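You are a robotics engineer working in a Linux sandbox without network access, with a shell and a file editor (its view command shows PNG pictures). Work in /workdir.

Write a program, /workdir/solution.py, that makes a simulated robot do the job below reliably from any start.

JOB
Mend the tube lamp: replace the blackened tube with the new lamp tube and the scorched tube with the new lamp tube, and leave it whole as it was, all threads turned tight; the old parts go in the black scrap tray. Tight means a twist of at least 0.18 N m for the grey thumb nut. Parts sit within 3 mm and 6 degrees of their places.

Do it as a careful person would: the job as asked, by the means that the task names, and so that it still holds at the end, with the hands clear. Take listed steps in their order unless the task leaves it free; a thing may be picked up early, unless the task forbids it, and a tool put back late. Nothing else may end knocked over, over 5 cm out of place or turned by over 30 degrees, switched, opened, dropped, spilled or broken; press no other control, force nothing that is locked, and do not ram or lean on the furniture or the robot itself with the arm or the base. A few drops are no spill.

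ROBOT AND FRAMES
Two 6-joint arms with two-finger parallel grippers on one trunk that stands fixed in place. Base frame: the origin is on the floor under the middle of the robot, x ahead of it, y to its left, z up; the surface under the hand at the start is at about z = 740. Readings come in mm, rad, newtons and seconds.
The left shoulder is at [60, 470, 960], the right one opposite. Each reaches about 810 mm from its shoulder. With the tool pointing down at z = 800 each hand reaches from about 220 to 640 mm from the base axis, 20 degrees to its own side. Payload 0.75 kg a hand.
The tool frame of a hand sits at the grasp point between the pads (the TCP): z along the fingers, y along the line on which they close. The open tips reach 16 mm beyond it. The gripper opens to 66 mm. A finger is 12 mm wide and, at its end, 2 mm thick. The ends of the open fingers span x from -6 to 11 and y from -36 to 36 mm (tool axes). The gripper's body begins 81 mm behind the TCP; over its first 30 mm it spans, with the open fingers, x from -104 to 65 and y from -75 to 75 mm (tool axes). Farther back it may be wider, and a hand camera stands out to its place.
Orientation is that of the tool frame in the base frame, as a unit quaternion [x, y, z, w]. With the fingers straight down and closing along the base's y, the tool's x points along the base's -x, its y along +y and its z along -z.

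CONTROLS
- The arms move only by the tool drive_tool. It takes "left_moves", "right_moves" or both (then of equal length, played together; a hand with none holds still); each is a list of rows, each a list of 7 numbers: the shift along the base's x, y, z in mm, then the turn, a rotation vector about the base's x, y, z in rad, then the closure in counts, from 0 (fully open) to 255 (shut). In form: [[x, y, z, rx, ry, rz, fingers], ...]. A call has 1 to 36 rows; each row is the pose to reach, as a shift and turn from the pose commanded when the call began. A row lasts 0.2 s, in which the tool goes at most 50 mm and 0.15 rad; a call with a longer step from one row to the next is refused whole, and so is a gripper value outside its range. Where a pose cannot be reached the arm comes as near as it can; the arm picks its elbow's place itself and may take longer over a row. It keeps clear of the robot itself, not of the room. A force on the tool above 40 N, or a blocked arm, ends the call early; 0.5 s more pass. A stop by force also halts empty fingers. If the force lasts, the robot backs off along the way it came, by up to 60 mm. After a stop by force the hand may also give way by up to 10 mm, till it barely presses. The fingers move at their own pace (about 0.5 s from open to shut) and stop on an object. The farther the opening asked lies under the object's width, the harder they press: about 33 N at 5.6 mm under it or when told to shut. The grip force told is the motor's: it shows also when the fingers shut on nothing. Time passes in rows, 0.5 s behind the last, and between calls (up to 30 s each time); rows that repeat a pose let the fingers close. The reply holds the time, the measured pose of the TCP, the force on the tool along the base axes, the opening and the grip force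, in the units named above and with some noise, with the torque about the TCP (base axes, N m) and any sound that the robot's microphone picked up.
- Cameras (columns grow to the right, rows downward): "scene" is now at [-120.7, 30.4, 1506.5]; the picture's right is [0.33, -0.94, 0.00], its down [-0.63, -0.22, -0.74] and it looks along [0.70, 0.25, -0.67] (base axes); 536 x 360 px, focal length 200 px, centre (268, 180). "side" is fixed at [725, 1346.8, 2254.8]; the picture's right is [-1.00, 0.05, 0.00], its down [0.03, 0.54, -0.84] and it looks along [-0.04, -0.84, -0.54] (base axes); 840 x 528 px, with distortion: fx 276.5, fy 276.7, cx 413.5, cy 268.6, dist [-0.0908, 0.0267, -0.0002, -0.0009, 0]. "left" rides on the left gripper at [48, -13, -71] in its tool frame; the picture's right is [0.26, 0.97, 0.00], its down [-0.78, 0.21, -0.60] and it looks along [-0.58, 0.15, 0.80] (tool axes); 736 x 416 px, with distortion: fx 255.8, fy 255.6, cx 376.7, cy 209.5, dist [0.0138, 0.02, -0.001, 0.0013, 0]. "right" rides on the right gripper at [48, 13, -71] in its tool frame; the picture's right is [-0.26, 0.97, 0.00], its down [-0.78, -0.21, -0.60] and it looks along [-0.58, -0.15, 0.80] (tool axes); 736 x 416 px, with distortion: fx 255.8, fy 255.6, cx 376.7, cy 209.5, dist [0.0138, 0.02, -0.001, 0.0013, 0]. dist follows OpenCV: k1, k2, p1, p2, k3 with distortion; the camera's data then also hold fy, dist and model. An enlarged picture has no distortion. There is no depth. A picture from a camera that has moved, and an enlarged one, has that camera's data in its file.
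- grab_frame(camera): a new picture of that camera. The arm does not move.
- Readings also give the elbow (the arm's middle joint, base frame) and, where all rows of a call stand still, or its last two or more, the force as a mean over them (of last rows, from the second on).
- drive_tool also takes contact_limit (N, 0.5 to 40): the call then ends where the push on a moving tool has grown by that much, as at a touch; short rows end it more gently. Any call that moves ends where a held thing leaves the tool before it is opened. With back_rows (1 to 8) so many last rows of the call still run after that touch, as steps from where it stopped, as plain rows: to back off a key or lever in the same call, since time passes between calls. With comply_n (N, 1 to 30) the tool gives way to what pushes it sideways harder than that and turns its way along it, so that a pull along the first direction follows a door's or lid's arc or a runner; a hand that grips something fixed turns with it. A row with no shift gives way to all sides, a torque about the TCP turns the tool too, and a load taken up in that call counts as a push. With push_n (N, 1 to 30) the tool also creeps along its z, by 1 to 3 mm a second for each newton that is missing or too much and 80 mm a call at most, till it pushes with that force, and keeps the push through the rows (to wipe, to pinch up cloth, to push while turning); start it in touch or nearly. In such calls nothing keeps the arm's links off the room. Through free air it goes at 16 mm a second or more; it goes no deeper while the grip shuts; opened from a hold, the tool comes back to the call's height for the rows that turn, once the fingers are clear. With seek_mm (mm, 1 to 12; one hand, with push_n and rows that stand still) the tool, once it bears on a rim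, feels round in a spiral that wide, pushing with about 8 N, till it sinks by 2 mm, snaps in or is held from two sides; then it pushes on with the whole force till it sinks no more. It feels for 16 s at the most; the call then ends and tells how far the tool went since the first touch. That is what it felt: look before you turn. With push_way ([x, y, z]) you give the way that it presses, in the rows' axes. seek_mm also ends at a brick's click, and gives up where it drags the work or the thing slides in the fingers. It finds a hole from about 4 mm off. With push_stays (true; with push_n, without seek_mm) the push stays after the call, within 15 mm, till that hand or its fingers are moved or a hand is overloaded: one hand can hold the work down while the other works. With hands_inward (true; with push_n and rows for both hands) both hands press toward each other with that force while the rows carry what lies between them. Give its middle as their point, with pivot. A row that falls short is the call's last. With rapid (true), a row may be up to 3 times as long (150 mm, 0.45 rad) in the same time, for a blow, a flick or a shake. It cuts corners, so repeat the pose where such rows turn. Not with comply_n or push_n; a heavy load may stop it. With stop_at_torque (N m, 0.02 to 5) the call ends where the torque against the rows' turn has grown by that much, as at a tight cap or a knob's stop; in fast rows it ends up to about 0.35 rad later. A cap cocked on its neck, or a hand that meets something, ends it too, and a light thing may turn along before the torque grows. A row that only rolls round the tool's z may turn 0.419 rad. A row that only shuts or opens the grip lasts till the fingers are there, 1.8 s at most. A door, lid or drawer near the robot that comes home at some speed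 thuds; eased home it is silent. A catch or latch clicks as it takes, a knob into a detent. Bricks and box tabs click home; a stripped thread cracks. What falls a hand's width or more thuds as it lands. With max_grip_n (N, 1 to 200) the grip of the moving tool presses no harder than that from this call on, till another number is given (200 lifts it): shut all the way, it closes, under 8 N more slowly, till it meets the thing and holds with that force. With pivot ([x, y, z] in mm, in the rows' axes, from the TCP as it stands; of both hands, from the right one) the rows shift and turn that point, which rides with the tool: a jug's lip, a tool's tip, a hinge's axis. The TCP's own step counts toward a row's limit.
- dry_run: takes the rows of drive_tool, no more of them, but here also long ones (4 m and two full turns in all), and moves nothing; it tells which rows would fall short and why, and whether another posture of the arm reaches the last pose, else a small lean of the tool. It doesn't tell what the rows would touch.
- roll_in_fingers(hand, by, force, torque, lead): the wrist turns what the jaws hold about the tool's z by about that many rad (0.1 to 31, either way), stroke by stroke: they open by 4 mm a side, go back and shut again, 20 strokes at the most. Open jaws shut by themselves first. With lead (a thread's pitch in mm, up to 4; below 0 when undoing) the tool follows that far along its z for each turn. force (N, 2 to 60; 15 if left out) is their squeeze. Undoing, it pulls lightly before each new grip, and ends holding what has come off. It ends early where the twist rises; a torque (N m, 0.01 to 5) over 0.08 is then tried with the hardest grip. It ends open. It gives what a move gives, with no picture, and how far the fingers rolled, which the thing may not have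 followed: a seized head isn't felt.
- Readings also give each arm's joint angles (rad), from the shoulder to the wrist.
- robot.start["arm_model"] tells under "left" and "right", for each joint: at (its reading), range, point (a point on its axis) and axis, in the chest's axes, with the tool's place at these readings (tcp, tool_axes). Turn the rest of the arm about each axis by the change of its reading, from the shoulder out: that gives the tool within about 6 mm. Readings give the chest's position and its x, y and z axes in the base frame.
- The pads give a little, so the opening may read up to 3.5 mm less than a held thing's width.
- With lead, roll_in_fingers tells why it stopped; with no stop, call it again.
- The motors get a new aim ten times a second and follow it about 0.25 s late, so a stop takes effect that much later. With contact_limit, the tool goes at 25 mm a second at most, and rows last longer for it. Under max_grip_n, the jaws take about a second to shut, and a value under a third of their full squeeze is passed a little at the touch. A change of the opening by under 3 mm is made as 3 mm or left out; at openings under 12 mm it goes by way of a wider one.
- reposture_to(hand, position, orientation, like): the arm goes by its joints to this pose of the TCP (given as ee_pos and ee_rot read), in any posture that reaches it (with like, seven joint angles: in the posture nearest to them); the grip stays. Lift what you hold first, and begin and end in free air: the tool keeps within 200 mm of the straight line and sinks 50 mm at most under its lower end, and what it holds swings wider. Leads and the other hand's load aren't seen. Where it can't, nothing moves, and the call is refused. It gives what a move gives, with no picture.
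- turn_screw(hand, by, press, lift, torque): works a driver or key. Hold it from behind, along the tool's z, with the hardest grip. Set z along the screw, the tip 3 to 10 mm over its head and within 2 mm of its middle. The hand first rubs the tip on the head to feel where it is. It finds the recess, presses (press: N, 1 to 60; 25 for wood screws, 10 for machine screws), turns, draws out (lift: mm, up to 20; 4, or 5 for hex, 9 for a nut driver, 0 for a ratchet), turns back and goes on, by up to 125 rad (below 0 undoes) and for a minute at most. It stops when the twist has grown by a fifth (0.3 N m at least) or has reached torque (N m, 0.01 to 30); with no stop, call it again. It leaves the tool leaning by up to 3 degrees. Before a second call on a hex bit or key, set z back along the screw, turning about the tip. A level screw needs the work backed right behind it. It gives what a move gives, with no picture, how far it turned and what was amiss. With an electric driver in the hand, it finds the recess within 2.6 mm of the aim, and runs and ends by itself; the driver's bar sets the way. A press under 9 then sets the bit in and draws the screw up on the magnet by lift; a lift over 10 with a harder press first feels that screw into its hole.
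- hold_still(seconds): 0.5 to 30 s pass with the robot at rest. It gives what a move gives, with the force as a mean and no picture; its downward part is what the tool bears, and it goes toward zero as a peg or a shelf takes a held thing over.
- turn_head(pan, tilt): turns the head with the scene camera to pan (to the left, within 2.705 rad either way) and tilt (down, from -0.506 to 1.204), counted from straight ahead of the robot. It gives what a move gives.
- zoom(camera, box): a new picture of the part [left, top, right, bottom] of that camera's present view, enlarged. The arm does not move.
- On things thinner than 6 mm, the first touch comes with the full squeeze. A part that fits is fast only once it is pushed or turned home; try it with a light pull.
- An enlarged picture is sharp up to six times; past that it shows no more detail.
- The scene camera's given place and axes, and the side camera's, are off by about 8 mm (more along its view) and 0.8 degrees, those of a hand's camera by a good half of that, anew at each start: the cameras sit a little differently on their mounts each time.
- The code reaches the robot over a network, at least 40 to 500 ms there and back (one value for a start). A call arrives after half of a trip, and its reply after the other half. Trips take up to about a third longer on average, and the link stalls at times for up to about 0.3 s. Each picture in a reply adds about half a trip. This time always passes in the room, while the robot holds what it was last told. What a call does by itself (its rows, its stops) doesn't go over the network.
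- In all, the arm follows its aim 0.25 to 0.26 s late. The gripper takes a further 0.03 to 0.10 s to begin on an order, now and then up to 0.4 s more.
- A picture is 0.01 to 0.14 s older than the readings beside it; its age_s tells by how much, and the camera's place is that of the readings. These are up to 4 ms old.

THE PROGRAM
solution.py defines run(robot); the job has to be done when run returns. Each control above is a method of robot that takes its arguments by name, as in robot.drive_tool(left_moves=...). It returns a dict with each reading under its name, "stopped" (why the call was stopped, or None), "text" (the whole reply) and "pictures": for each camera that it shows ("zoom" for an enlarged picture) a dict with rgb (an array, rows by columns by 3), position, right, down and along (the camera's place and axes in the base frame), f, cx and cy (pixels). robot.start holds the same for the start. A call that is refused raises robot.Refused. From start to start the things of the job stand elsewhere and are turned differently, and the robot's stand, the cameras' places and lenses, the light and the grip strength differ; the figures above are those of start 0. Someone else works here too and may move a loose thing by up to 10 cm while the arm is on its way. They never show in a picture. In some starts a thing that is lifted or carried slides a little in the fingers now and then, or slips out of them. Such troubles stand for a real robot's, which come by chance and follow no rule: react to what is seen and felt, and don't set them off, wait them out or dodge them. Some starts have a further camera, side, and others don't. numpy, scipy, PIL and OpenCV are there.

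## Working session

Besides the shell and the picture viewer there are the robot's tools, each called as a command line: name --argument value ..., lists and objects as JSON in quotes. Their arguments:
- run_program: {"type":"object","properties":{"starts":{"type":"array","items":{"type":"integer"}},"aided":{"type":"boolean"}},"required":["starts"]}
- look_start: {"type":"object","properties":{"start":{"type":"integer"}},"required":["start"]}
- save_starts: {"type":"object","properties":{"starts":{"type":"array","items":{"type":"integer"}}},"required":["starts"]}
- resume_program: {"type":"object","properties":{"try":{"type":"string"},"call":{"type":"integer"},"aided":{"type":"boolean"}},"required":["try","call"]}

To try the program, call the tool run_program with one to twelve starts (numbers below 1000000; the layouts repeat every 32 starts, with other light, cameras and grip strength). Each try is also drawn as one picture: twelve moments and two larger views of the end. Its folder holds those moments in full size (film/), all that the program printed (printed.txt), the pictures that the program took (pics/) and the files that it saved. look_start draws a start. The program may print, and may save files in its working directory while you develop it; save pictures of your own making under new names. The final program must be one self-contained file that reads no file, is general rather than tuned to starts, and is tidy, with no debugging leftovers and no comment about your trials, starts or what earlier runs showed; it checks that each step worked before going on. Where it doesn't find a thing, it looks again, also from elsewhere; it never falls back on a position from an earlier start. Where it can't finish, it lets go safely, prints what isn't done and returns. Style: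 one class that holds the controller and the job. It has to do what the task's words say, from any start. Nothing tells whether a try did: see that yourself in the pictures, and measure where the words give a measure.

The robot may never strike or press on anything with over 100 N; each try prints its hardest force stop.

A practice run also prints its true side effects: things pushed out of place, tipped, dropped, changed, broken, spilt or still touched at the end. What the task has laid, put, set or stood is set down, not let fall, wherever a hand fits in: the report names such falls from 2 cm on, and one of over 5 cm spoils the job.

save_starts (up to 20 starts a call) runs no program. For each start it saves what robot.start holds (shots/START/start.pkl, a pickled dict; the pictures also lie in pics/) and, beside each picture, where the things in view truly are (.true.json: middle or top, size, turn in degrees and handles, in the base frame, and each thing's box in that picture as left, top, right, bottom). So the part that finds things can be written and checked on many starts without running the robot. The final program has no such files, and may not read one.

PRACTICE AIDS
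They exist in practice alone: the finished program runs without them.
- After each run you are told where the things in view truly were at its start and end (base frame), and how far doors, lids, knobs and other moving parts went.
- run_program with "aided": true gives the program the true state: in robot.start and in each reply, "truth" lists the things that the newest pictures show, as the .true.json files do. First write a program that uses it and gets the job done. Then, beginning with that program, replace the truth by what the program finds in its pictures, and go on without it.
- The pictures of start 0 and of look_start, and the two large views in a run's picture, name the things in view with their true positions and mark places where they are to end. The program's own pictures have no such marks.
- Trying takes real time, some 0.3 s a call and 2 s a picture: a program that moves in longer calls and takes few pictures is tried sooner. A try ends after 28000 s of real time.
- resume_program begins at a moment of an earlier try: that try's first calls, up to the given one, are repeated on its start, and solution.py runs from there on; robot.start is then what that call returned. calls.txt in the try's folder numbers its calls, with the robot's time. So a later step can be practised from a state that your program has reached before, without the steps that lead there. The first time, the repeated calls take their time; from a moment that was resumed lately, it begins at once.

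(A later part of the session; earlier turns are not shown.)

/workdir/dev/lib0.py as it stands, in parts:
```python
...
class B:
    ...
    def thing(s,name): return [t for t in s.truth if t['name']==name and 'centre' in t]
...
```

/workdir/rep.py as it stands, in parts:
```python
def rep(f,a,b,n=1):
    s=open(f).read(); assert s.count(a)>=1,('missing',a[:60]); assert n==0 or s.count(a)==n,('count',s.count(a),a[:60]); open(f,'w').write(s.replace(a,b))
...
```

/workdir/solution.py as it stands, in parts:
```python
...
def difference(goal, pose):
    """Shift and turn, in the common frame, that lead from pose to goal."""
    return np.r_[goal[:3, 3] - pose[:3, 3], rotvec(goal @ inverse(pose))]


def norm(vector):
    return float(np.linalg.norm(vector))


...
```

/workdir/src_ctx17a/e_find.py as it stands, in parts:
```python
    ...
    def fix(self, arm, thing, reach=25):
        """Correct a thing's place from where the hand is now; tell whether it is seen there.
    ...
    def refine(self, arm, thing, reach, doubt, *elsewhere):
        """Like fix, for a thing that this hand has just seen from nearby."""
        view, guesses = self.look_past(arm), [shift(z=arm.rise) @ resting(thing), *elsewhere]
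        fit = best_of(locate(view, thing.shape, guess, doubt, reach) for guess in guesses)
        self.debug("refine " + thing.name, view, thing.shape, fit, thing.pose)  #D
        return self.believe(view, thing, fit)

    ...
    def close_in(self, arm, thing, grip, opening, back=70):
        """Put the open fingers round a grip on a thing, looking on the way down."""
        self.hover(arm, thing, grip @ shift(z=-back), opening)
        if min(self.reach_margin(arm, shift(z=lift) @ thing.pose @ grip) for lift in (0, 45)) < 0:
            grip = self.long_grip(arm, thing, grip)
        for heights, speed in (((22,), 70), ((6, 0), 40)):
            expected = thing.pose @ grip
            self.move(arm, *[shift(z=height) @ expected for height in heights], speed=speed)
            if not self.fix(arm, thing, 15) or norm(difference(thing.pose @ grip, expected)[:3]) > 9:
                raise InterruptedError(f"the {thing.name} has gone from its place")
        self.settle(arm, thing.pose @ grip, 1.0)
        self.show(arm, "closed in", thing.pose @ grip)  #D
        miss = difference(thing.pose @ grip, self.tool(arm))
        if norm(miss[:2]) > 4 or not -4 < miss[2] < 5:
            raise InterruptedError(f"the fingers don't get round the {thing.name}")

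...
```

```bash
cd /workdir && sed -n 1,400p src/g_job.py
```

```text
    # ---- the lamp as a whole

    def drag_lamp(self, goal):
        """Slide the lamp over the table by its hood's handle, which takes most of its weight if the nuts are on."""
        lamp, up = self.lamp, Z * all(nut.mounted for nut in self.nuts)
        arm, grip = self.choose_grip(self.hood, resting(lamp), goal)
        self.close_in(arm, lamp, grip, 40)
        self.hood.pose = lamp.pose
        self.grasp(arm, self.hood)
        target = shift(z=lamp.pose[2, 3] - goal[2, 3]) @ goal @ inverse(arm.held)
        try:
            self.move(arm, shift(*4 * up) @ self.tool(arm), speed=15, free=False, force=7 * up)
            self.show(arm, "unloaded", lamp.pose @ inverse(arm.held))  #D
            extra = np.zeros(6)
            for _ in range(3):
                aim = shift(*extra[:3] + 4 * up) @ about(target[:3, 3], rotation(extra[5] * Z)) @ target
                self.move(arm, aim, speed=35, spin=0.15, free=False, force=7 * up)
                rest = difference(target, self.tool(arm))
                self.show(arm, f"dragged {np.degrees(rest[5]):.1f}", target)  #D
                if norm(rest[:2]) < 5 and abs(rest[5]) < 0.04:
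                    break
                extra += np.clip(0.7 * rest, -np.array([10, 10, 0, 0, 0, 0.03]), [10, 10, 0, 0, 0, 0.03])
            self.move(arm, shift(z=target[2, 3] - 1 - self.tool(arm)[2, 3]) @ self.tool(arm), speed=15, free=False)
        finally:
            lamp.pose = self.tool(arm) @ arm.held
        self.let_go(arm, 26)
        self.move(arm, shift(z=60) @ self.tool(arm), speed=60)
        if not self.refine(arm, lamp, 40, (10, 10, 2.5, 0.5, 0.5, 6)):
            self.find(arm, lamp)
        self.park(arm)

    def make_plate(self, name, shape, box, grip_level, **handling):
        return make_thing(name, shape, box, self.lamp.pose, squeeze=200, mounted=True, slip=(5, 0.7, 3, 1.5, 3, 1),
                          grips=[pinch(grip_level * Z, heading, lean) for heading in (0, 180) for lean in LEANS],
                          tilts=TILTS, slopes=SLOPES, shuns=(self.stock, self.scrap), share=0.68, **handling)

    def arrange_bench(self):
        """Bring the lamp to where the arms can work on it, if it isn't there, and choose places for its plates."""
        self.hood = self.make_plate("hood", hood_model(), HOOD_BOX, 119, width=17.5, floors=(0, -88.5), way=HOOD_WAY,
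                                    capture=2.4, bare=open_lamp(reflector=True), covered=closed_lamp())
        self.reflector = self.make_plate("reflector", reflector_model(), REFLECTOR_BOX, 88.5, width=7.2,
                                         floors=(0, 30, -37.5, -57), way=REFLECTOR_WAY, capture=1.4,
                                         bare=open_lamp(range(4)), covered=self.hood.bare)
        self.home = self.lamp.pose
        for stay in (50, 150, 250, 1e4):
            plan = self.plan_bench(stay)
            print("plan", None if plan.lamp is None else difference(plan.lamp, resting(self.lamp)), plan.hood[:2, 3], plan.gap, plan.spare)  #D
            if plan.lamp is None:
                break
            self.attempt(self.drag_lamp, plan.lamp)
        self.hood.place = plan.hood
        self.reflector.place = self.reflector_place()

    def put_lamp_home(self):
        for _ in range(3):
            off = difference(self.home @ shift(y=33), resting(self.lamp) @ shift(y=33))
            if norm(off[:2]) < 20 and abs(off[5]) < 0.14:
                break
            self.attempt(self.drag_lamp, self.home)

    def hold_lamp(self, socket, brace):
        """Press the lamp onto the table with the right hand, and brace it by so many N toward its rear."""
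        arm, lamp = self.right, self.lamp
        self.hover(arm, lamp, inverse(lamp.pose) @ self.aimed(arm, apply(lamp.pose, [70, 50, 95]), 230), 44)
        grip = self.holder_grip(socket, brace)
        if grip is None:
            return self.park(arm)
        self.travel(arm, shift(z=45) @ lamp.pose @ grip)
        self.refine(arm, lamp, 12, (3, 3, 2, 0.4, 0.4, 1))
        self.grip(arm, 0, 200)
        self.move(arm, shift(z=8) @ lamp.pose @ grip, speed=50)
        self.settle(arm, shift(z=8) @ lamp.pose @ grip, 1.2)
        self.holding_lamp = True
        self.move(arm, shift(z=-3) @ lamp.pose @ grip, speed=20, free=False)
        self.press(arm, -23 * Z)
        self.press(arm, -23 * Z + brace * lamp.pose[:3, 1])
        self.show(arm, "holding", lamp.pose @ shift(*grip[:3, 3]))  #D
        if norm(difference(self.tool(arm), lamp.pose @ grip)[:3]) > 14:
            raise InterruptedError("the right hand slid off the lamp")

    def hold_harder(self):
        """Have the right hand, if it is on the lamp, bear down more and brace it against a push."""
        arm, ahead = self.right, self.lamp.pose[:3, 1]
        if self.holding_lamp:
            brace = min(8.5, 5800 / (waist_lever(arm, self.tool(arm), ahead) + 1))
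            self.move(arm, self.tool(arm), free=False, force=-26 * Z - brace * ahead)
            self.show(arm, f"harder 26 {brace:.0f}", self.lamp.pose)  #D

    def release_lamp(self):
        """Take the right hand off the lamp, backward and away from the left one."""
        arm = self.right
        if self.holding_lamp:
            self.relax(arm)
            here = self.tool(arm)
            self.move(arm, shift(*80 * unit(0.5 * self.lamp.pose[:3, 0] - here[:3, 2])) @ here, speed=60)
            self.holding_lamp = False

    # ---- nuts

    def make_nut(self, side):
        """The nut on one side of the lamp, with the arm that turns it: the left one unless the right reaches better."""
        left, right = np.minimum(self.nut_margins(self.lamp.pose, side), 0.2)
        return make_thing("nut", nut_model(), NUT_BOX, self.lamp.pose, width=NUT_WIDTH, squeeze=25, mounted=True,
                          slip=(2, 1, 2, 1, 1, 0.1), floors=(0, FLANGE + 3), swing=0, side=side, height=0.0,
                          arm=self.right if right > left + 0.01 else self.left)

    def stud(self, arm, side):
        return facing(arm, self.lamp.pose @ shift(side * STUD_X, 0, FLANGE))

    def plan_strokes(self, nut):
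        """The headings between which the wrist can turn on a nut's stud."""
        arm, headings = nut.arm, np.arange(-178, 179, 2.0)
        poses = np.array([self.stud(arm, nut.side) @ turn(Z, heading) @ NUT_GRIP for heading in headings])
        first, *_, last = headings[abs(solve(arm, poses)[:, 5] - arm.offsets[5]) < JOINT_HIGH[5] - 0.04]
        return Record(arm=arm, side=nut.side, first=first, last=last, span=(last - first) / 360, grip=NUT_GRIP)

    def on_stud(self, plan, heading, height):
        return self.stud(plan.arm, plan.side) @ shift(z=height) @ turn(Z, heading) @ plan.grip

    def from_stud(self, plan, heading):
        """Where the nut in the fingers is from the stud's foot."""
        return (self.tool(plan.arm) - self.on_stud(plan, heading, 0))[:3, 3]

    def stroke(self, plan, start, end, height, rise=0.0):
        """Joint angles that carry the fingers round the stud."""
        count = int(abs(end - start) / 22) + 3
        shares = np.cumsum(np.minimum(np.minimum(np.arange(1, count + 1), np.arange(count, 0, -1)), 2.5))
        return [solve(plan.arm, self.on_stud(plan, start + s * (end - start), height + s * rise)) - plan.arm.offsets
                for s in shares / shares[-1]]

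    def check_nut(self, nut):
        """Raise InterruptedError unless the fingers have closed on the nut."""
        arm = nut.arm
        if abs(self.width(arm) - nut.width) > 3.5:
            nut.pose, nut.mounted = self.stud(arm, nut.side), nut.height < 4 or self.width(arm) > 8
            raise InterruptedError("the fingers missed the nut")

    def nut_comes_off(self, nut, plan, heading):
        """Pull on the nut, and take it off its stud unless the lamp's side comes up with it.

        It counts as free only once a second, higher pull has shown so too."""
        arm, lamp, stud = plan.arm, self.lamp, [plan.side * STUD_X, 0, FLANGE]
        height = self.from_stud(plan, heading)[2]
        for lift, least_gap in ((8, 2), (22, 11)):
            self.move(arm, self.on_stud(plan, heading, height + lift), speed=30, free=False)
            view, rise = self.look(arm), self.from_stud(plan, heading)[2] - height
            hanging = about(-plan.side * 132 * X, rotation(-plan.side * rise / 254 * Y))
            fit = best_of(locate(view, lamp.shape, resting(lamp) @ tilt, (4, 4, 5, 1.5, 2, 1.5), 15)
                          for tilt in (shift(), hanging))
            gap = rise - (apply(fit.pose, stud) - apply(lamp.pose, stud))[2]
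            self.show(arm, f"pulled: gap {gap:.1f} rise {rise:.1f} share {fit.share:.2f} {fit.support:.0f} {fit.spread[2]:.1f}", self.stud(arm, plan.side))  #D
            if gap < least_gap:
                nut.mounted = True
                self.move(arm, self.on_stud(plan, heading, height), speed=30, free=False)
                return False
        nut.mounted, arm.thing, arm.held = False, nut, inverse(plan.grip)
        self.move(arm, self.on_stud(plan, heading, 30), speed=40)
        self.play(arm, self.stroke(plan, heading, 0, 30), rapid=True)
        return True

    def undo_nut(self, nut):
        """Turn a nut off its stud; it ends in the fingers."""
        plan = self.plan_strokes(nut)
        arm, lamp = plan.arm, self.lamp
        self.close_in(arm, lamp, inverse(lamp.pose) @ self.on_stud(plan, 0, nut.height + 1), 44)
        self.play(arm, self.stroke(plan, 0, plan.first, nut.height + 1), rapid=True)
        while nut.height < 11:
            self.refine(arm, lamp, 12, (2, 2, 1, 0.3, 0.3, 1))
            self.settle(arm, self.on_stud(plan, plan.first, nut.height), 1.2)
            self.play(arm, 0.0, self.stroke(plan, plan.first, plan.last, nut.height, plan.span),
                      rapid=True, max_grip_n=25)
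            self.show(arm, f"undone {nut.height + plan.span:.2f}", self.stud(arm, nut.side))  #D
            self.check_nut(nut)
            nut.height += plan.span
            if nut.height > 4 and self.nut_comes_off(nut, plan, plan.last):
                return
            self.play(arm, 44.0, self.stroke(plan, plan.last, plan.first, nut.height), rapid=True)
        raise RuntimeError("a nut doesn't come off")

    def check_loose(self, nut):
        """Raise InterruptedError if a nut that is to be picked up sits on its stud, whose thread may hold it."""
        if nut.pose[2, 3] > TABLE + FLANGE / 2:
            if not self.fix(nut.arm, self.lamp):
                self.find(nut.arm, self.lamp)
            if norm((nut.pose - self.stud(nut.arm, nut.side))[:2, 3]) < 12:
                nut.mounted, nut.height = True, 5
                self.set_loose(nut, False)
                raise InterruptedError("the nut is on its stud")

    def take_nut(self, nut):
        """Get a nut squarely into the fingers; one that can only be had at a slant is first moved to a better place."""
        arm = nut.arm
        for _ in range(3):
            if not arm.thing:
                nut.pose = facing(arm, nut.pose)
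                self.hover(arm, nut, NUT_GRIP @ shift(z=-70), 44)
                self.check_loose(nut)
                nut.pose = facing(arm, nut.pose)
                self.pick(arm, nut, self.nut_grip(nut))
            if arm.held[2, 2] < -0.97:
                arm.held = shift(*arm.held[:3, 3]) @ turn(Y, 180)
                return
            self.put_down(arm, self.nut_place(arm))
        raise InterruptedError("the nut can't be taken squarely")

    def remove_nut(self, nut):
        if nut.mounted:
            self.undo_nut(nut)
        self.take_nut(nut)
        self.put_down(nut.arm, self.nut_place(nut.arm))
        self.set_loose(nut, True)
        self.park(nut.arm)

    def find_stud(self, plan):
        """Set the nut down on the stud's end, each time at the likeliest spot left; tell whether it sinks over it."""
        arm, spots = plan.arm, lattice((-4, -4, 0), (4, 4, 0), 0.25)
        odds, drift, top = bell(spots, 1.3), ZERO, 10.4
        for _ in range(14 + 5 * self.tries):
            spot = spots[odds.argmax()]
            self.settle(arm, shift(*spot - drift) @ self.on_stud(plan, plan.last, top + 4), 0.5)
            self.show(arm, f"over stud {self.from_stud(plan, plan.last)} for {spot[:2]}", self.on_stud(plan, plan.last, 0))  #D
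            self.move(arm, shift(*spot - drift) @ self.on_stud(plan, plan.last, 4.3), speed=12, free=False)
            landed = self.from_stud(plan, plan.last)
            self.show(arm, f"on stud {landed}", self.on_stud(plan, plan.last, 0))  #D
            if landed[2] < top - 2.5:
                return True
            top = max(top, landed[2])
            landed[2] = 0
            odds *= 1 - 0.95 * bell(spots - landed, 0.9)
            drift = drift + 0.4 * (landed - spot)
        return False

    def start_nut(self, nut):
        """Set a nut on its stud and turn it once; tell whether it holds."""
        plan = self.plan_strokes(nut)
        arm, lamp = plan.arm, self.lamp
        self.take_nut(nut)
        self.hover(arm, lamp, inverse(lamp.pose) @ self.on_stud(plan, 0, 45))
        self.move(arm, self.on_stud(plan, 0, 18), speed=50)
        self.fix_held(arm)
        self.refine(arm, lamp, 12, (3, 3, 2, 0.4, 0.4, 1))
        self.play(arm, self.stroke(plan, 0, plan.last, 18), rapid=True)
        self.fix_held(arm)
        self.refine(arm, lamp, 12, (2, 2, 1, 0.3, 0.3, 1))
        plan.grip = shift(*-(NUT_GRIP @ arm.held)[:3, 3]) @ NUT_GRIP
        if not self.find_stud(plan):
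            self.play(arm, self.on_stud(plan, plan.last, 30), self.stroke(plan, plan.last, 0, 30), rapid=True)
            return False
        self.play(arm, self.stroke(plan, plan.last, plan.first, 2.3, -plan.span), rapid=True)
        self.show(arm, "started", self.on_stud(plan, plan.first, 0))  #D
        if self.nut_comes_off(nut, plan, plan.first):
            return False
        nut.height = 5.5
        self.set_loose(nut, False)
        self.leave_nut(arm)
        return True

    def leave_nut(self, arm):
        self.let_go(arm, 20)
        self.move(arm, shift(z=45) @ self.tool(arm), speed=60, free=False)

    def run_nut_down(self, nut):
        """Turn a nut down its stud with a light grip, which slips before the thread can suffer."""
        plan = self.plan_strokes(nut)
        arm, lamp, heading = plan.arm, self.lamp, 0
        self.close_in(arm, lamp, inverse(lamp.pose) @ self.on_stud(plan, 0, nut.height + 1), 44)
        for _ in range(int(nut.height / plan.span) + 1):
            self.play(arm, 44.0, self.stroke(plan, heading, plan.last, nut.height + 1), rapid=True)
            self.refine(arm, lamp, 12, (2, 2, 1, 0.3, 0.3, 1))
            self.settle(arm, self.on_stud(plan, plan.last, nut.height), 1.2)
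            self.grip(arm, 0, 12)
            self.check_nut(nut)
            top, nut.height, heading = nut.height, max(nut.height - plan.span, 0), plan.first
            try:
                self.play(arm, self.stroke(plan, plan.last, plan.first, top, nut.height - top), rapid=True)
            except InterruptedError:
                break
            self.show(arm, f"done up {top - plan.span:.2f} twist {self.twist(arm):.2f}", self.stud(arm, nut.side))  #D
            if self.twist(arm) > 0.11:
                break
        self.leave_nut(arm)

    def tighten_nut(self, nut):
        """Turn a nut on in small steps with the full grip; tell whether it has got tight.

        The wrist's friction blurs the twist, so only what holds over three steps in a row counts."""
        plan = self.plan_strokes(nut)
        arm, lamp = plan.arm, self.lamp
        self.close_in(arm, lamp, inverse(lamp.pose) @ self.on_stud(plan, 15, 0.5), 44)
        self.move(arm, self.on_stud(plan, 10, 0.5))
        idle, twists, reached = max(self.twist(arm), 0), [0, 0], 0
        self.grip(arm, 0, 200)
        self.check_nut(nut)
        for heading in range(8, -50, -2):
            self.move(arm, self.on_stud(plan, heading, 0.5), free=False)
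            twists.append(self.twist(arm) - idle)
            reached = max(reached, min(twists[-3:]))
            self.show(arm, f"tighten {heading:.1f} twist {twists[-1]:.2f} idle {idle:.2f}", self.stud(arm, nut.side))  #D
            if reached >= FIRM:
                break
        if reached < 0.12 and self.nut_comes_off(nut, plan, heading):
            raise InterruptedError("the nut has come off its thread")
        self.leave_nut(arm)
        return reached >= TIGHT

    def fetch_stud(self, nut):
        """Pull the lamp nearer if a nut's stud has got out of its arm's reach."""
        for _ in range(3):
            stud = self.stud(nut.arm, nut.side)
            excess = stretch(nut.arm, shift(z=15) @ stud @ NUT_GRIP) - REACH
            print(f"stud excess {excess:.1f}")  #D
            if excess < 1:
                return
            self.drag_lamp(shift(*-(excess + 18) * stud[:3, 0]) @ resting(self.lamp))
        raise InterruptedError("the stud is out of reach")

    def refit_nut(self, nut):
        """A false start cocks the nut in the fingers, so it is then laid down and taken anew."""
        self.fetch_stud(nut)
        for _ in range(2):
            if nut.mounted or self.start_nut(nut):
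                break
            self.put_down(nut.arm, self.nut_place(nut.arm))
        else:
            raise InterruptedError("the nut doesn't take the thread")
        for _ in range(4):
            self.run_nut_down(nut)
            if self.tighten_nut(nut):
                return self.park(nut.arm)
        raise InterruptedError("the nut doesn't get tight")

    # ---- hood and reflector

    def remove_plate(self, plate):
        arm = self.holder_of(plate)
        place = resting(self.hood) @ shift(z=52) if plate.place is None else plate.place
        if not arm:
            arm, grip = self.choose_grip(plate, resting(self.lamp) if plate.mounted else plate.pose, place)
            if plate.mounted:
                self.close_in(arm, self.lamp, grip, plate.width + 22)
                plate.pose = self.lamp.pose
                self.grasp(arm, plate)
                plate.mounted, self.lamp.shape = False, plate.bare
                self.move(arm, shift(z=24) @ self.tool(arm), shift(z=60) @ self.tool(arm), speed=25, free=False)
                self.fix_held(arm)
            else:
                self.pick(arm, plate, grip)
        self.put_down(arm, place)
        self.set_loose(plate, True)
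        self.park(arm)

    def plate_sits(self, arm, plate):
        """Take the hand up from a plate, and see on the way whether it lies level and all the way down."""
        lamp, offsets = shift(z=arm.rise) @ resting(self.lamp), []
        for _ in range(3):
            self.move(arm, shift(z=23) @ self.tool(arm), speed=60)
            view = self.look(arm)
            part = self.askew(view, plate, locate(view, plate.shape, lamp, (4, 4, 3, 1, 1.5, 1.5), 12), lamp)
            block(view, apply(part.pose, corners(*np.array(plate.box) + [[-1, -1, 25], [1, 1, -14]])))
            frame = locate(view, open_lamp(), lamp, (2, 2, 1, 0.3, 0.3, 1), 12)
            offset = about(-90 * Z, inverse(frame.pose) @ part.pose)
            offsets.append(np.r_[offset[:3, 3], np.degrees(rotvec(offset))])
            print("   sits", offsets[-1][:3], offsets[-1][3:], frame.spread[:3], part.spread[:3], f"{frame.share:.2f} {frame.support:.0f} {part.share:.2f}")  #D
            self.tubes("sits", "lamp " + plate.name)  #D
            if part.share > 0.7 and (abs(np.median(offsets, 0)) < 1.7 + 1.5 * (frame.spread + part.spread)).all():
                return True
        return False

    def catch_studs(self, arm, seat):
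        """Wiggle the hood down over the studs' ends; tell whether both went in. If one didn't, the hood tilts."""
        zigzag = zip((-0.5, -2.5, 1.5, -3.5, 2.5, -3.5, 2.5, -0.5, -0.5), (31, 30, 29, 28.3, 27.6, 27, 26.4, 26, 24))
        self.move(arm, *[seat @ shift(0, y, z) @ inverse(arm.held) for y, z in zigzag], speed=8, free=False)
        self.fix_held(arm)
        ends = apply(inverse(seat) @ self.tool(arm) @ arm.held, np.outer(SIDES, STUD_X * X))
        o = about(-90 * Z, inverse(seat) @ self.tool(arm) @ arm.held); self.show(arm, f"way {o[:3, 3]} {np.degrees(rotvec(o))} ends {ends[:, 2]}", seat)  #D
        return ends[:, 2].max() < 28.5

    def lower_plate(self, arm, seat, pose, push, slack):
        """Take a plate to one pose of its way; tell whether it got there."""
        goal = seat @ pose @ inverse(arm.held)
        self.move(arm, goal, speed=12, spin=0.1, free=False, force=seat[:3, :3] @ push)
        o = about(-90 * Z, inverse(seat) @ self.tool(arm) @ arm.held); self.show(arm, f"way {o[:3, 3]} {np.degrees(rotvec(o))} short {self.tool(arm)[2, 3] - goal[2, 3]:.1f}", seat)  #D
        return self.tool(arm)[2, 3] <= goal[2, 3] + slack

    def seat_plate(self, arm, plate, nudge):
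        """Lead a plate along its way into the seat; tell whether it went all the way down."""
        self.fix_held(arm)
        seat = levelled(self.lamp.pose, FLANGE * Z) @ shift(*nudge)
        lead = seat @ plate.way[0][0]
        self.move(arm, lead @ inverse(arm.held), speed=25, free=False)
        self.settle(arm, lead @ inverse(arm.held), 0.7)
        self.show(arm, f"lead {about(-90 * Z, inverse(seat) @ self.tool(arm) @ arm.held)[:3, 3]}", seat)  #D
        caught = plate is self.reflector or self.catch_studs(arm, seat)
        if caught and all(self.lower_plate(arm, seat, *stage) for stage in plate.way[1:]):
            return True
        self.move(arm, shift(z=5) @ lead @ inverse(arm.held), speed=25, free=False)
        self.show(arm, f"backed {about(-90 * Z, inverse(seat) @ self.tool(arm) @ arm.held)[:3, 3]}", seat)  #D
        return False
```

```bash
cd /workdir && sed -n 400,750p src/g_job.py
```

```text
    def refit_plate(self, plate):
        """Put a plate back. It hides the lamp from the hand, so the lamp is looked at beforehand."""
        lamp = self.lamp
        if self.holder_of(plate) or norm((plate.pose - lamp.pose)[:2, 3]) < 130:
            self.remove_plate(plate)
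        arm, grip = self.choose_grip(plate, plate.pose, resting(lamp))
        self.hover(arm, lamp, shift(z=45) @ grip, plate.width + 22)
        rise = arm.rise
        self.pick(arm, plate, grip)
        seated = lamp.pose @ inverse(arm.held)
        if self.margin(arm, seated) < -0.02 or seated[2, 2] > -0.79:
            raise InterruptedError(f"the {plate.name} needs a better grip")
        self.travel(arm, shift(z=55) @ seated)
        if not any(self.seat_plate(arm, plate, nudge) for nudge in plate.capture * NUDGES):
            raise InterruptedError(f"the {plate.name} doesn't go down")
        self.let_go(arm)
        plate.level, arm.rise = TABLE, rise
        self.set_loose(plate, False)
        if not self.plate_sits(arm, plate):
            raise InterruptedError(f"the {plate.name} doesn't sit in its place")
        plate.mounted, lamp.shape = True, plate.covered
        self.park(arm)

    # ---- tubes

    def make_tube(self, name, pose):
        return make_thing(name, tube_model(), TUBE_BOX, pose, width=BASE_WIDTH, squeeze=200, slip=(0.7, 4, 4, 4, 1, 1),
                          floors=(14, 80), swing=180, tilts=[-10 * X, 10 * X], droop=shift())

    def spent_sockets(self):
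        """The sockets of the blackened and of the scorched tube, told by the colour of the glass near the base."""
        arm, lamp, colours = self.left, self.lamp, {}
        for x in (-40, 40, 0):
            self.hover(arm, lamp, pinch([x, 30, 170], 90, 15), OPEN)
            view = self.look(arm)
            for k, socket in enumerate(SOCKETS):
                points = [[s * 7.2, y, 4] for s in SIDES for y in range(-53, -29, 3)]
                colours.setdefault(k, []).extend(sample(view, apply(lamp.pose @ socket, points)))
            if min(map(len, colours.values())) > 10:
                shades = np.array([np.percentile(colours[k], 35, axis=0) for k in range(4)])
                order = np.argsort(shades.mean(1))
                print("shades", shades.ravel())  #D
                if shades[order[1]].mean() < 0.8 * shades[order[2]].mean():
                    self.park(arm)
                    return sorted(order[:2], key=lambda k: tint(shades[k]).sum())
        raise InterruptedError("the spent tubes can't be told from the sound ones")

    def sight_tube(self, socket):
        """Look afresh at the tube in the left hand, whose plug may be hidden, and at the lamp, which it may drag."""
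        arm = self.left
        arm.thing.shape = tube_model(with_plug=False)
        self.fix_held(arm)
        arm.thing.shape = tube_model()
        dragged = levelled(self.tool(arm) @ arm.held, ZERO) @ inverse(SOCKETS[socket])
        self.refine(arm, self.lamp, 15, (4, 4, 2, 0.5, 0.5, 1.5), dragged)

    def tube_offset(self, socket, point=ZERO):
        """Where a point of the tube in the left hand is now seen from its seat."""
        self.sight_tube(socket)
        return apply(inverse(self.lamp.pose @ SOCKETS[socket]) @ self.tool(self.left) @ self.left.held, point) - point

    def at_socket(self, socket, *offset):
        return self.lamp.pose @ SOCKETS[socket] @ shift(*offset) @ inverse(self.left.held)

    def draw_out(self, tube, force=ZERO):
        """Take the tube in the left hand from its socket out of the lamp, once it is seen to have come free."""
        arm, ahead, socket = self.left, self.lamp.pose[:3, 1], tube.socket
        tube.socket, tube.mounted = None, True
        for limit in (-4, -12):
            depth = (self.tool(arm) - self.at_socket(socket, 0, -18, 0))[:3, 3] @ ahead
            self.move(arm, shift(*-depth * ahead) @ self.tool(arm), speed=10 + 20 * self.tries, free=False, force=force)
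            offset = self.tube_offset(socket)
            self.show(arm, f"pulled {offset}", self.lamp.pose)  #D
            self.tubes("pulled")  #D
            if offset[1] > limit:
                raise InterruptedError(f"the {tube.name} is still in its socket")
            if offset[1] < -15:
                break
        tube.socket, tube.mounted, tube.level = socket, False, TABLE + 21
        self.move(arm, self.at_socket(socket, 0, -18, 0), speed=15, free=False)
        self.settle(arm, self.at_socket(socket, 0, -18, 0), 1.5)
        tube.socket = None
        self.move(arm, self.at_socket(socket, 0, -18, 30), self.at_socket(socket, 0, -18, 70), speed=40)

    def pull_tube(self, tube, socket):
        arm, lamp = self.left, self.lamp
        self.hold_lamp(socket, 4)
        self.close_in(arm, lamp, SOCKETS[socket] @ BASE_GRIP, 44)
        self.filled.discard(socket)
        lamp.shape = open_lamp(self.filled)
        tube.pose = lamp.pose @ SOCKETS[socket] @ tube.droop
        self.grasp(arm, tube)
        tube.socket = socket
        self.draw_out(tube, -4 * Z)
        self.release_lamp()
        self.park(arm)

    def hand_over(self, tube):
        """The right hand takes the tube by its glass, from the side away from the left hand."""
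        giver, taker = self.left, self.right
        self.travel(taker, HANDOVER @ GLASS_GRIP @ shift(z=-150))
        self.grip(taker, 56)
        self.travel(giver, HANDOVER @ inverse(giver.held))
        self.fix_held(giver)
        tube.pose = self.tool(giver) @ giver.held
        for back, reach in ((90, 70), (35, 25)):
            self.move(taker, tube.pose @ GLASS_GRIP @ shift(z=-back), speed=60)
            view = self.look(taker)
            fit = locate(view, tube.shape, tube.pose, np.array((10, 10, 10, 3, 3, 3)) * back / 90, reach)
            self.debug("offered", view, tube.shape, fit, tube.pose)  #D
            if fit.share < 0.5:
                raise InterruptedError(f"the right hand doesn't see the {tube.name}")
            tube.pose = fit.pose
        self.move(taker, tube.pose @ GLASS_GRIP, speed=30)
        self.settle(taker, tube.pose @ GLASS_GRIP, 1.2)
        self.show(taker, "at glass", tube.pose @ GLASS_GRIP)  #D
        if abs(self.grip(taker, 0, 15) - GLASS_WIDTH) > 3.5:
            self.grip(taker, 56)
            self.move(taker, self.tool(taker) @ shift(z=-100), speed=60)
            raise InterruptedError(f"the right hand missed the {tube.name}")
        taker.thing, giver.thing, tube.width = tube, None, self.width(taker)
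        taker.held = between_pads(inverse(self.tool(taker)) @ tube.pose @ turn(Y, 180))
        self.grip(giver, 50)
        self.move(giver, self.tool(giver) @ shift(z=-70), speed=60)
        self.park(giver)

    def retrieve_tube(self, tube):
        """Pick up an old tube that has come to lie somewhere, with the hand that reaches it better."""
        tube.width = BASE_WIDTH
        self.find(min(self.arms, key=lambda arm: norm(tube.pose[:3, 3] - arm.shoulder)), tube)
        options = [(self.right, pinch([0, -12, -7], heading, lean)) for lean in (0, 25) for heading in (90, -90)]
        arm, grip = max(options + [(self.left, BASE_GRIP)],
                        key=lambda option: min(self.lifted_margin(option[0], resting(tube) @ option[1]), 0.1))
        self.park(self.arms[arm is self.left])
        self.pick(arm, tube, grip)

    def discard_tube(self, tube, socket, lane):
        if tube.mounted:
            self.pull_tube(tube, socket)
        if not self.holder_of(tube):
            self.retrieve_tube(tube)
        if self.left.thing:
            self.hand_over(tube)
        arm, tray = self.right, self.scrap
        self.fix_held(arm)
        self.find(arm, tray)
        lies = [tray.pose @ shift(24 * lane, 0, 14) @ turn(Z, yaw) @ shift(y=63) for yaw in (0, 180)]
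        self.put_down(arm, max(lies, key=lambda lie: self.margin(arm, lie @ inverse(arm.held))), 9)
        self.set_loose(tube, True)
        self.find(arm, tray)
        ends = apply(inverse(tray.pose) @ tube.pose, [[0, -140, 0], [0, 13, 0]])
        print("   in the tray", ends.ravel())  #D
        if (abs(ends) > [46, 100, 27]).any():
            raise InterruptedError(f"the {tube.name} doesn't lie in the scrap tray")
        self.park(arm)

    def push_tube_home(self, socket):
        """Push the tube, more briskly each time, till it is heard to snap in or withstands a light pull."""
        arm, start, fast = self.left, self.lamp.pose, False
        for beyond in (0, 4, 7, 10, 12, 14, 17, 20):
            ahead = self.lamp.pose[:3, 1]
            if norm(difference(self.lamp.pose @ SOCKETS[socket], start @ SOCKETS[socket])[:2]) > 1.5:
                self.hold_harder()
            if beyond:
                self.move(arm, self.at_socket(socket, 0, -8, 0), speed=10, free=False)
                fast = self.tube_offset(socket)[1] > -3.5
            force = min(10 + beyond / 5, 5500 / (waist_lever(arm, self.tool(arm), ahead) + 1))
            self.shove(arm, self.at_socket(socket, 0, -1, 0), (beyond + 1) * ahead, force * ahead - 2 * Z)
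            self.sight_tube(socket)
            self.show(arm, f"push {beyond} {(inverse(self.lamp.pose @ SOCKETS[socket]) @ self.tool(arm) @ arm.held)[:3, 3]}", self.lamp.pose)  #D
            self.show(self.right, "      holder", self.lamp.pose)  #D
            if fast or "snap" in self.replies:
                return
            if abs(difference(self.lamp.pose, start)[5]) > 0.1:
                break
        raise InterruptedError("the new tube doesn't latch")

    def tube_droops(self, socket):
        """A tube that hasn't latched creeps out of its socket and droops."""
        view = self.look(self.left)
        seat = locate(view, self.lamp.shape, self.lamp.pose, (4, 4, 2, 0.5, 0.5, 1.5), 15).pose @ SOCKETS[socket]
        shape = tube_model(with_plug=False)
        fit = best_of(locate(view, shape, pose, (1, 2, 0.7, 1.5, 0.5, 1), 8) for pose in (seat, seat @ DROOP))
        offset = inverse(seat) @ fit.pose
        print("   seated?", offset[:3, 3], np.degrees(rotvec(offset)), round(fit.score))  #D
        return fit.score > 10 and offset[1, 3] < -2.5 and rotvec(offset)[0] > 0.035

    def enter_socket(self, tube, socket):
        """Lead the plug into its socket, which leaves it little play in height; the aim learns from each miss."""
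        arm, aim, plug = self.left, ZERO, 13 * Y
        self.hover(arm, self.lamp, SOCKETS[socket] @ shift(0, -18, 70) @ inverse(arm.held))
        self.move(arm, self.at_socket(socket, 0, -18, 32), speed=50)
        self.sight_tube(socket)
        self.settle(arm, self.at_socket(socket, 0, -18, 30), 1.2)
        tube.socket = socket
        self.move(arm, self.at_socket(socket, 0, -18, 1), speed=25)
        self.sight_tube(socket)
        for x, z, _ in np.tile(NUDGES * [1.5, 0.8, 0], (2, 1)):
            target = np.array([x, 0, z + 0.3])
            self.move(arm, self.at_socket(socket, *target + aim - 21 * Y), speed=20, free=False)
            for y, gain in ((-14, 0.8), (-6, 0.4)):
                self.move(arm, self.at_socket(socket, *target + aim + y * Y), speed=10, free=False)
                offset = self.tube_offset(socket, plug)
                self.show(arm, f"entering {offset} aim {aim}", self.lamp.pose)  #D
                aim = np.clip(aim - gain * (offset - target) * [1, 0, 1], -4, 4)
            if offset[1] < -9 and offset[2] < 0.5:
                self.move(arm, self.at_socket(socket, *target + aim - 7 * Y), speed=10, free=False, force=6 * Z)
                offset = self.tube_offset(socket, plug)
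                self.show(arm, f"raised {offset}", self.lamp.pose)  #D
            if offset[1] > -9:
                self.move(arm, self.at_socket(socket, 0, -1, 0), speed=10, free=False, force=5 * self.lamp.pose[:3, 1])
                if self.tube_offset(socket)[1] > -5:
                    return
        raise InterruptedError("the new tube doesn't enter its socket")

    def fit_tube(self, tube, socket):
        arm, lamp = self.left, self.lamp
        if not tube.mounted:
            if not arm.thing:
                self.pick(arm, tube, BASE_GRIP)
                self.move(arm, within_reach(arm, shift(z=100) @ self.tool(arm)))
            self.hold_lamp(socket, -4)
            self.replies = ""
            self.enter_socket(tube, socket)
            self.push_tube_home(socket)
            tube.mounted, tube.socket = True, None
            self.let_go(arm, 13)
            self.release_lamp()
            self.move(arm, shift(z=25) @ self.tool(arm), speed=50)
            self.tubes("let go")  #D
        else:
            self.hover(arm, lamp, shift(z=25) @ SOCKETS[socket] @ BASE_GRIP, 44)
        droops = self.tube_droops(socket)
        self.set_loose(tube, False)
        self.move(arm, shift(z=35) @ self.tool(arm), speed=50)
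        self.park(arm)
        if droops:
            tube.droop = DROOP
            self.pull_tube(tube, socket)
            raise InterruptedError("the new tube didn't stay in")
        self.filled.add(socket)
        lamp.shape = open_lamp(self.filled)

    # ---- the job

    def holder_of(self, thing):
        return next((arm for arm in self.arms if arm.thing is thing), None)

    def set_loose(self, thing, loose):
        """Note whether a thing lies about on the table."""
        self.loose = [other for other in self.loose if other is not thing] + [thing] * loose

    def withdraw(self, arm):
        """Take a hand off the work; it keeps what it carries."""
        if arm.thing and arm.thing.socket is not None:
            self.draw_out(arm.thing)
        elif not arm.thing or arm.thing.mounted:
            self.let_go(arm, 13 if self.reading[arm.name + "_finger_force"] > 3 and self.width(arm) > 4 else 0)
        here = self.tool(arm)
        self.move(arm, within_reach(arm, shift(z=max(900 - here[2, 3], 5)) @ here), speed=50, free=False)
        if not arm.thing or not hasattr(arm.thing, "grips"):
            self.park(arm)

    def stand_back(self):
        """Withdraw both hands; the right one goes first if the left can't."""
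        rest = [self.right]
        try:
            self.withdraw(self.left)
        except InterruptedError:
            rest.append(self.left)
        self.release_lamp()
        for arm in rest:
            self.withdraw(arm)

    def attempt(self, step, *arguments):
        """Do a step; after a mishap, stand back and try again."""
        for count in range(8):
            self.tries = count
            try:
                if count:
                    self.stand_back()
                return step(*arguments)
            except InterruptedError as mishap:
                print("Trying again:", mishap)
        raise RuntimeError("a step failed again and again")

    def open_up(self):
        self.nuts = [self.make_nut(side) for side in SIDES]
        for nut in self.nuts:
            self.attempt(self.remove_nut, nut)
        self.checkpoint("nuts")  #D
        for plate in (self.hood, self.reflector):
            self.attempt(self.remove_plate, plate)

    def change_tubes(self):
        spares = [self.make_tube("new tube", self.stock.pose @ slot) for slot in SLOTS]
        self.loose += spares
        sockets = self.attempt(self.spent_sockets)
        for name, socket, spare, lane in zip(("blackened tube", "scorched tube"), sockets, spares, SIDES):
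            old = self.make_tube(name, self.lamp.pose @ SOCKETS[socket])
            old.mounted = True
            self.attempt(self.discard_tube, old, socket, lane)
            self.attempt(self.fit_tube, spare, socket)
            self.checkpoint(name[:5])  #D
        for arm in self.arms:
            self.park(arm)

    def close_up(self):
        for plate in (self.reflector, self.hood):
            self.attempt(self.refit_plate, plate)
            self.checkpoint(plate.name)  #D
        for nut in self.nuts:
            self.attempt(self.refit_nut, nut)

    def give_up(self):
        """Lay down what the hands carry and take them clear."""
        for step in (self.stand_back, *[partial(self.lay_aside, arm) for arm in self.arms]):
            try:
                step()
            except TROUBLES as trouble:
                print("While letting go:", trouble)

    def lay_aside(self, arm):
        if arm.thing:
            self.put_down(arm, self.bare_place(arm))
        self.park(arm)

    def mend(self):
        steps = [(partial(self.attempt, self.survey), "find the lamp and the trays"),
                 (self.arrange_bench, "make room"),
                 (self.open_up, "open the lamp"),
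                 (self.change_tubes, "change the tubes"),
                 (self.close_up, "close the lamp"),
                 (self.put_lamp_home, "put the lamp back in its place")]
        for k, (step, _) in enumerate(steps):
            try:
                step()
                self.checkpoint(getattr(step, "__name__", "survey"))  #D
            except TROUBLES as trouble:
                traceback.print_exc(file=sys.stdout)  #D
                print(f"Stopped because {trouble}. Not done: {'; '.join(words for _, words in steps[k:])}.")
                return self.give_up()
        print("The lamp is mended.")
```

```bash
cd /workdir && grep -n "STANDING" src/*.py | head -3 && sed -n 1,60p src/a_geo.py && cat rep.py
```

```text
src/d_ctl.py:12:STANDING = (6, 6, 2.5, 0.5, 0.5, 2)
src/e_find.py:96:        return best_of(locate(view, thing.shape, guess, STANDING, reach) for guess in guesses)
src/e_find.py:108:                rival = locate(view, thing.shape, level @ shift(*step), STANDING, 25)
"""Mend the tube lamp: open it, change its two spent tubes, close it and turn its nuts tight.

Things are found by fitting edge models to the hand cameras' pictures, which also calibrate the arms.
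The left hand serves the sockets; the right one holds the lamp down and takes the old tubes to the scrap tray.

Poses are 4 x 4 matrices and lengths are in mm. Joint angles and rotation vectors are in rad; yaws, headings,
leans and tilts are in degrees.
"""
from functools import partial
from itertools import product
from types import SimpleNamespace as Record

import cv2
import numpy as np
from scipy.optimize import least_squares
from scipy.spatial import KDTree
from scipy.spatial.transform import Rotation

X, Y, Z = np.eye(3)
ZERO = np.zeros(3)
TABLE = 740.0
PAD, TIPS = np.array([1.7, 0, 9]), np.array([[-1.3, 0, 16], [8.3, 0, 16]])


# ---------------------------------------------------------------- geometry

def shift(x=0.0, y=0.0, z=0.0):
    pose = np.eye(4)
    pose[:3, 3] = x, y, z
    return pose


def rotation(vector):
    pose = np.eye(4)
    pose[:3, :3] = cv2.Rodrigues(np.array(vector, float))[0]
    return pose


def turn(axis, degrees):
    return rotation(axis * np.radians(degrees))


def aligning(way, goal):
    """The least turn that takes one direction into another."""
    axis = np.cross(way, goal)
    return rotation(unit(axis) * np.arctan2(norm(axis), way @ goal))


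def about(point, pose):
    """The motion `pose`, made about a point."""
    return shift(*point) @ pose @ shift(*-np.asarray(point, float))


def inverse(pose):
    result = np.eye(4)
    result[:3, :3] = pose[:3, :3].T
    result[:3, 3] = -pose[:3, :3].T @ pose[:3, 3]
    return result


def rep(f,a,b,n=1):
    s=open(f).read(); assert s.count(a)>=1,('missing',a[:60]); assert n==0 or s.count(a)==n,('count',s.count(a),a[:60]); open(f,'w').write(s.replace(a,b))
def meth(f,name,new):
    """replace def name (method or function) by new text"""
    import re
    s=open(f).read(); m=re.search(r'^( *)def '+name+r'\(',s,re.M); assert m,name
    ind=len(m.group(1)); e=re.search(r'\n+(?= {0,%d}\S)|\Z'%ind,s[m.end():]); 
    open(f,'w').write(s[:m.start()]+new.strip('\n')+s[m.end()+e.start():]+('' if e.group(0) else '\n'))
```

```bash
cd /workdir && sed -n 120,177p src/c_models.py && sed -n 1,40p src/d_ctl.py
```

```text
def assembly(parts, centre):
    return model(sum((edges for edges, _ in parts), []), sum((solids for _, solids in parts), []), centre)


def closed_lamp():
    return assembly([hood_edges(), rear_edges()], (0, 0, FLANGE))


def open_lamp(sockets=(), reflector=False):
    """The lamp without its hood, with its reflector or with tubes in the given sockets."""
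    tubes = [moved(*tube_edges(), SOCKETS[k][:3, 3]) for k in sockets]
    return assembly([frame_edges(), rear_edges(), *tubes] + [reflector_edges()] * reflector, (0, 20, 88))


def plate_face(height):
    """Points on top of the hood or the reflector, away from the handle."""
    points = lattice((-100, -66, height), (100, 66, height), 5)
    return points[(abs(points[:, :2]) > [60, 30]).any(1)]


def hood_model():
    edges, solids = hood_edges()
    holes = [ring([s * STUD_X, 0, FLANGE], 3.2, 10) for s in SIDES]
    return model(edges + holes, solids, (0, 0, FLANGE), plate_face(112))


def reflector_model():
    return model(*reflector_edges(), (0, 0, 86), plate_face(84.5))


def tube_model(with_plug=True):
    return model(*tube_edges(with_plug), (0, -12, 0))


def nut_model():
    return model([ring(13.5 * Z, 12.72, 61, 1), ring(ZERO, 12.72, 61, -1), ring(14 * Z, 3.3, 10)], centre=14 * Z)


def scrap_model():
    """The black tray: the inside of its rim and the outside of its foot."""
    edges = []
    for out, half, length in ((X, 64, 104), (Y, 104, 64)):
        for way in (-out, out):
            along = (length - 10) * np.cross(Z, way)
            for middle, face in ((half * way + 29 * Z, 0.15 * Z - way), ((half - 0.5) * way, way)):
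                edges.append(line(middle - along, middle + along, [face], round(length / 20) * 8, kind="rim"))
    return model(edges, centre=(0, 0, 29))


def stock_model():
    """The blue tray with the new tubes in it."""
    edges = []
    for across, along, half, length in ((X, Y, 65, 90), (Y, X, 100, 55)):
        for out in (-across, across):
            for inset, z, faces in ((0, 11.5, [Z, out]), (3, 11.5, [Z, -out]), (2, 0, [out])):
                middle = (half - inset) * out + z * Z
                edges.append(line(middle - length * along, middle + length * along, faces, length // 3 + 3))
    return assembly([(edges, []), *[moved(*tube_edges(with_plug=True), slot[:3, 3]) for slot in SLOTS]], (0, 0, 20))


# ---------------------------------------------------------------- the controller and the job

# A mishap after which a step is tried again raises InterruptedError; the other troubles end the job.
TROUBLES = (InterruptedError, RuntimeError, ValueError, LookupError)
OPEN = 66.0
TIGHT, FIRM = 0.24, 0.30
CARRY_LEVEL = 935.0
SWEEPS = {"left": [(420, 720), (600, 620), (420, 500), (600, 380), (430, 300), (440, 150), (430, 0)],
          "right": [(420, -450), (600, -300), (420, -200), (620, -60), (430, -40), (440, 120)]}
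STANDING = (6, 6, 2.5, 0.5, 0.5, 2)
HANDOVER = shift(370, 0, 1080) @ turn(Y, 10) @ turn(X, -90)
BASE_GRIP = pinch([0, -12, -7], 90, 25)
GLASS_GRIP = turn(Y, 180) @ pinch([0, -65, -6], 90, 20)
DROOP = shift(y=-3) @ turn(X, 3.5)
NUT_GRIP = pinch([0, 0, 3], 0)
LEANS = (0, 10, -10, 20, -20, 30)
NUDGES = np.array([ZERO, ZERO, Y, -Y, X, -X])
TILTS = [angle * axis for axis in (X, Y) for angle in (-16, -6, 6, 16)]
SLOPES = [turn(axis, angle) for axis in unit(np.array([X, X + Y, Y, Y - X])) for angle in (-42, -22, 22, 42)]

# The ways into the seats: poses, each with a push and with how far above it the plate may come to a halt.
# The reflector goes in by one corner, and is squared by the seat's walls.
HOOD_WAY = [(tipped(0, -0.5, 36), ZERO, 0), (tipped(0, -0.5, 14), ZERO, 5), (tipped(0, 0, -3), ZERO, 5.5)]
REFLECTOR_WAY = [(tipped(1.2, 1.2, 14, 2.7, 2), ZERO, 0), (tipped(1.2, 1.2, 5, 2.7, 2), ZERO, 2.7),
                 (tipped(-1.5, 1.2, 5, 2.7, 2), -2.5 * X, 2.7), (tipped(-1, 1.2, 1, 2.7, -0.5), -1.5 * X, 5.5),
                 (tipped(0, -2, 1, 2.7), -3 * Y, 3.6), (tipped(0, -1, -3), -1.5 * Y, 4.4)]


def make_thing(name, shape, box, pose, **handling):
    """level: the height at which its frame rests; floors: where else it may land, over the table; swing: how far
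    it may turn unseen; tilts: how it may lie askew; slopes: how it may lean on something after a fall;
    shuns: what it may be mistaken for; cover: how much of it a search has to see; share: how much of that has to
    match. handling: grips, width, squeeze, slip (in the fingers) and so on."""
    usual = dict(floors=(), swing=60, tilts=(), slopes=(), shuns=(), cover=0.33, share=0.55, mounted=False, socket=None)
    return Record(name=name, shape=shape, box=box, pose=pose, level=pose[2, 3], **{**usual, **handling})


def resting(thing):
```

```bash
cd /workdir && python3 - <<'E'
from rep import *
rep('src/d_ctl.py','STANDING = (6, 6, 2.5, 0.5, 0.5, 2)\n','STANDING, NEARBY = (6, 6, 2.5, 0.5, 0.5, 2), (2, 2, 1, 0.3, 0.3, 1)\n')
rep('src/g_job.py','(2, 2, 1, 0.3, 0.3, 1)','NEARBY',4)
rep('src/e_find.py','''            if not self.fix(arm, thing, 15) or norm(difference(thing.pose @ grip, expected)[:3]) > 9:
''','''            seen = self.refine(arm, thing, 12, NEARBY) if thing is self.lamp else self.fix(arm, thing, 15)
            if not seen or norm(difference(thing.pose @ grip, expected)[:3]) > 9:
''')
E
./final.sh && cp solution.py final_v2.py && cp -r src src_ctx18a; grep -n "print(" solution.py; grep -n "#" solution.py | head -40; grep -n "open(\|pickle\|self.show\|self.debug\|checkpoint" solution.py
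```

```text
unused local side find_edges
unused local score search
unused local label wood_likeness
unused local view roughness
unused local points roughness
unused local width finger_hulls
unused local blade finger_hulls
unused local root finger_hulls
unused local offset moved
unused local goal press
unused local aside overlook
unused local view askew
unused local near askew
unused local yaws lying_fits
unused local reach lying_fits
unused local place holder_margin
unused local brace holder_grip
unused local lamps nut_margins
unused local side nut_margins
unused local tips long_grip
unused local across long_grip
unused local plate plate_margins
unused local poses plate_margins
unused local grip_level make_plate
unused local plan stroke
unused local height stroke
unused local rise stroke
unused local lane discard_tube
unused globals {'run'}
unused methods {'__init__', 'mend'}
2281 solution.py
0
243:def footprint(pose, box, grow=0.0):
1187:        wood = (votes > 0) & (votes >= 0.5 * looks) | (looks == 0) & footprint(self.lamp.pose, LAMP_BOX, 70)
1188:        wood |= footprint(self.lamp.pose, LAMP_BOX, 12)
1194:            clutter &= ~footprint(tray.pose, TRAY_BOX, 25)
1391:        covered = [footprint(thing.pose, thing.box) for thing in (self.stock, self.scrap, *self.loose, *things)]
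1395:        return depths(~footprint(self.lamp.pose, LAMP_BOX))
1520:            from_lamp = depths(~footprint(lamps[k], LAMP_BOX)) - 6 * (k > 0)
2223:                print("Trying again:", mishap)
2257:                print("While letting go:", trouble)
2275:                print(f"Stopped because {trouble}. Not done: {'; '.join(words for _, words in steps[k:])}.")
2277:        print("The lamp is mended.")
25:# ---------------------------------------------------------------- geometry
138:# ---------------------------------------------------------------- the arms
232:# ---------------------------------------------------------------- the map of the table
274:# ---------------------------------------------------------------- edge models and pictures
557:# ---------------------------------------------------------------- the things
558:# The lamp's frame, which its seated hood and reflector share, has its origin on the table between the two studs,
559:# x to the lamp's right and y to its rear.
734:# ---------------------------------------------------------------- the controller and the job
736:# A mishap after which a step is tried again raises InterruptedError; the other troubles end the job.
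754:# The ways into the seats: poses, each with a push and with how far above it the plate may come to a halt.
755:# The reflector goes in by one corner, and is squared by the seat's walls.
812:    # ---- readings
854:    # ---- motion
937:            end = JOINT_END if q[4] > JOINT_LOW[4] else np.inf  # with a straight wrist only the two rolls' sum counts
1025:    # ---- seeing
1128:    # ---- finding things
1320:    # ---- taking and leaving things
1387:    # ---- planning
1572:    # ---- the lamp as a whole
1664:    # ---- nuts
1890:    # ---- hood and reflector
1975:    # ---- tubes
2183:    # ---- the job
```

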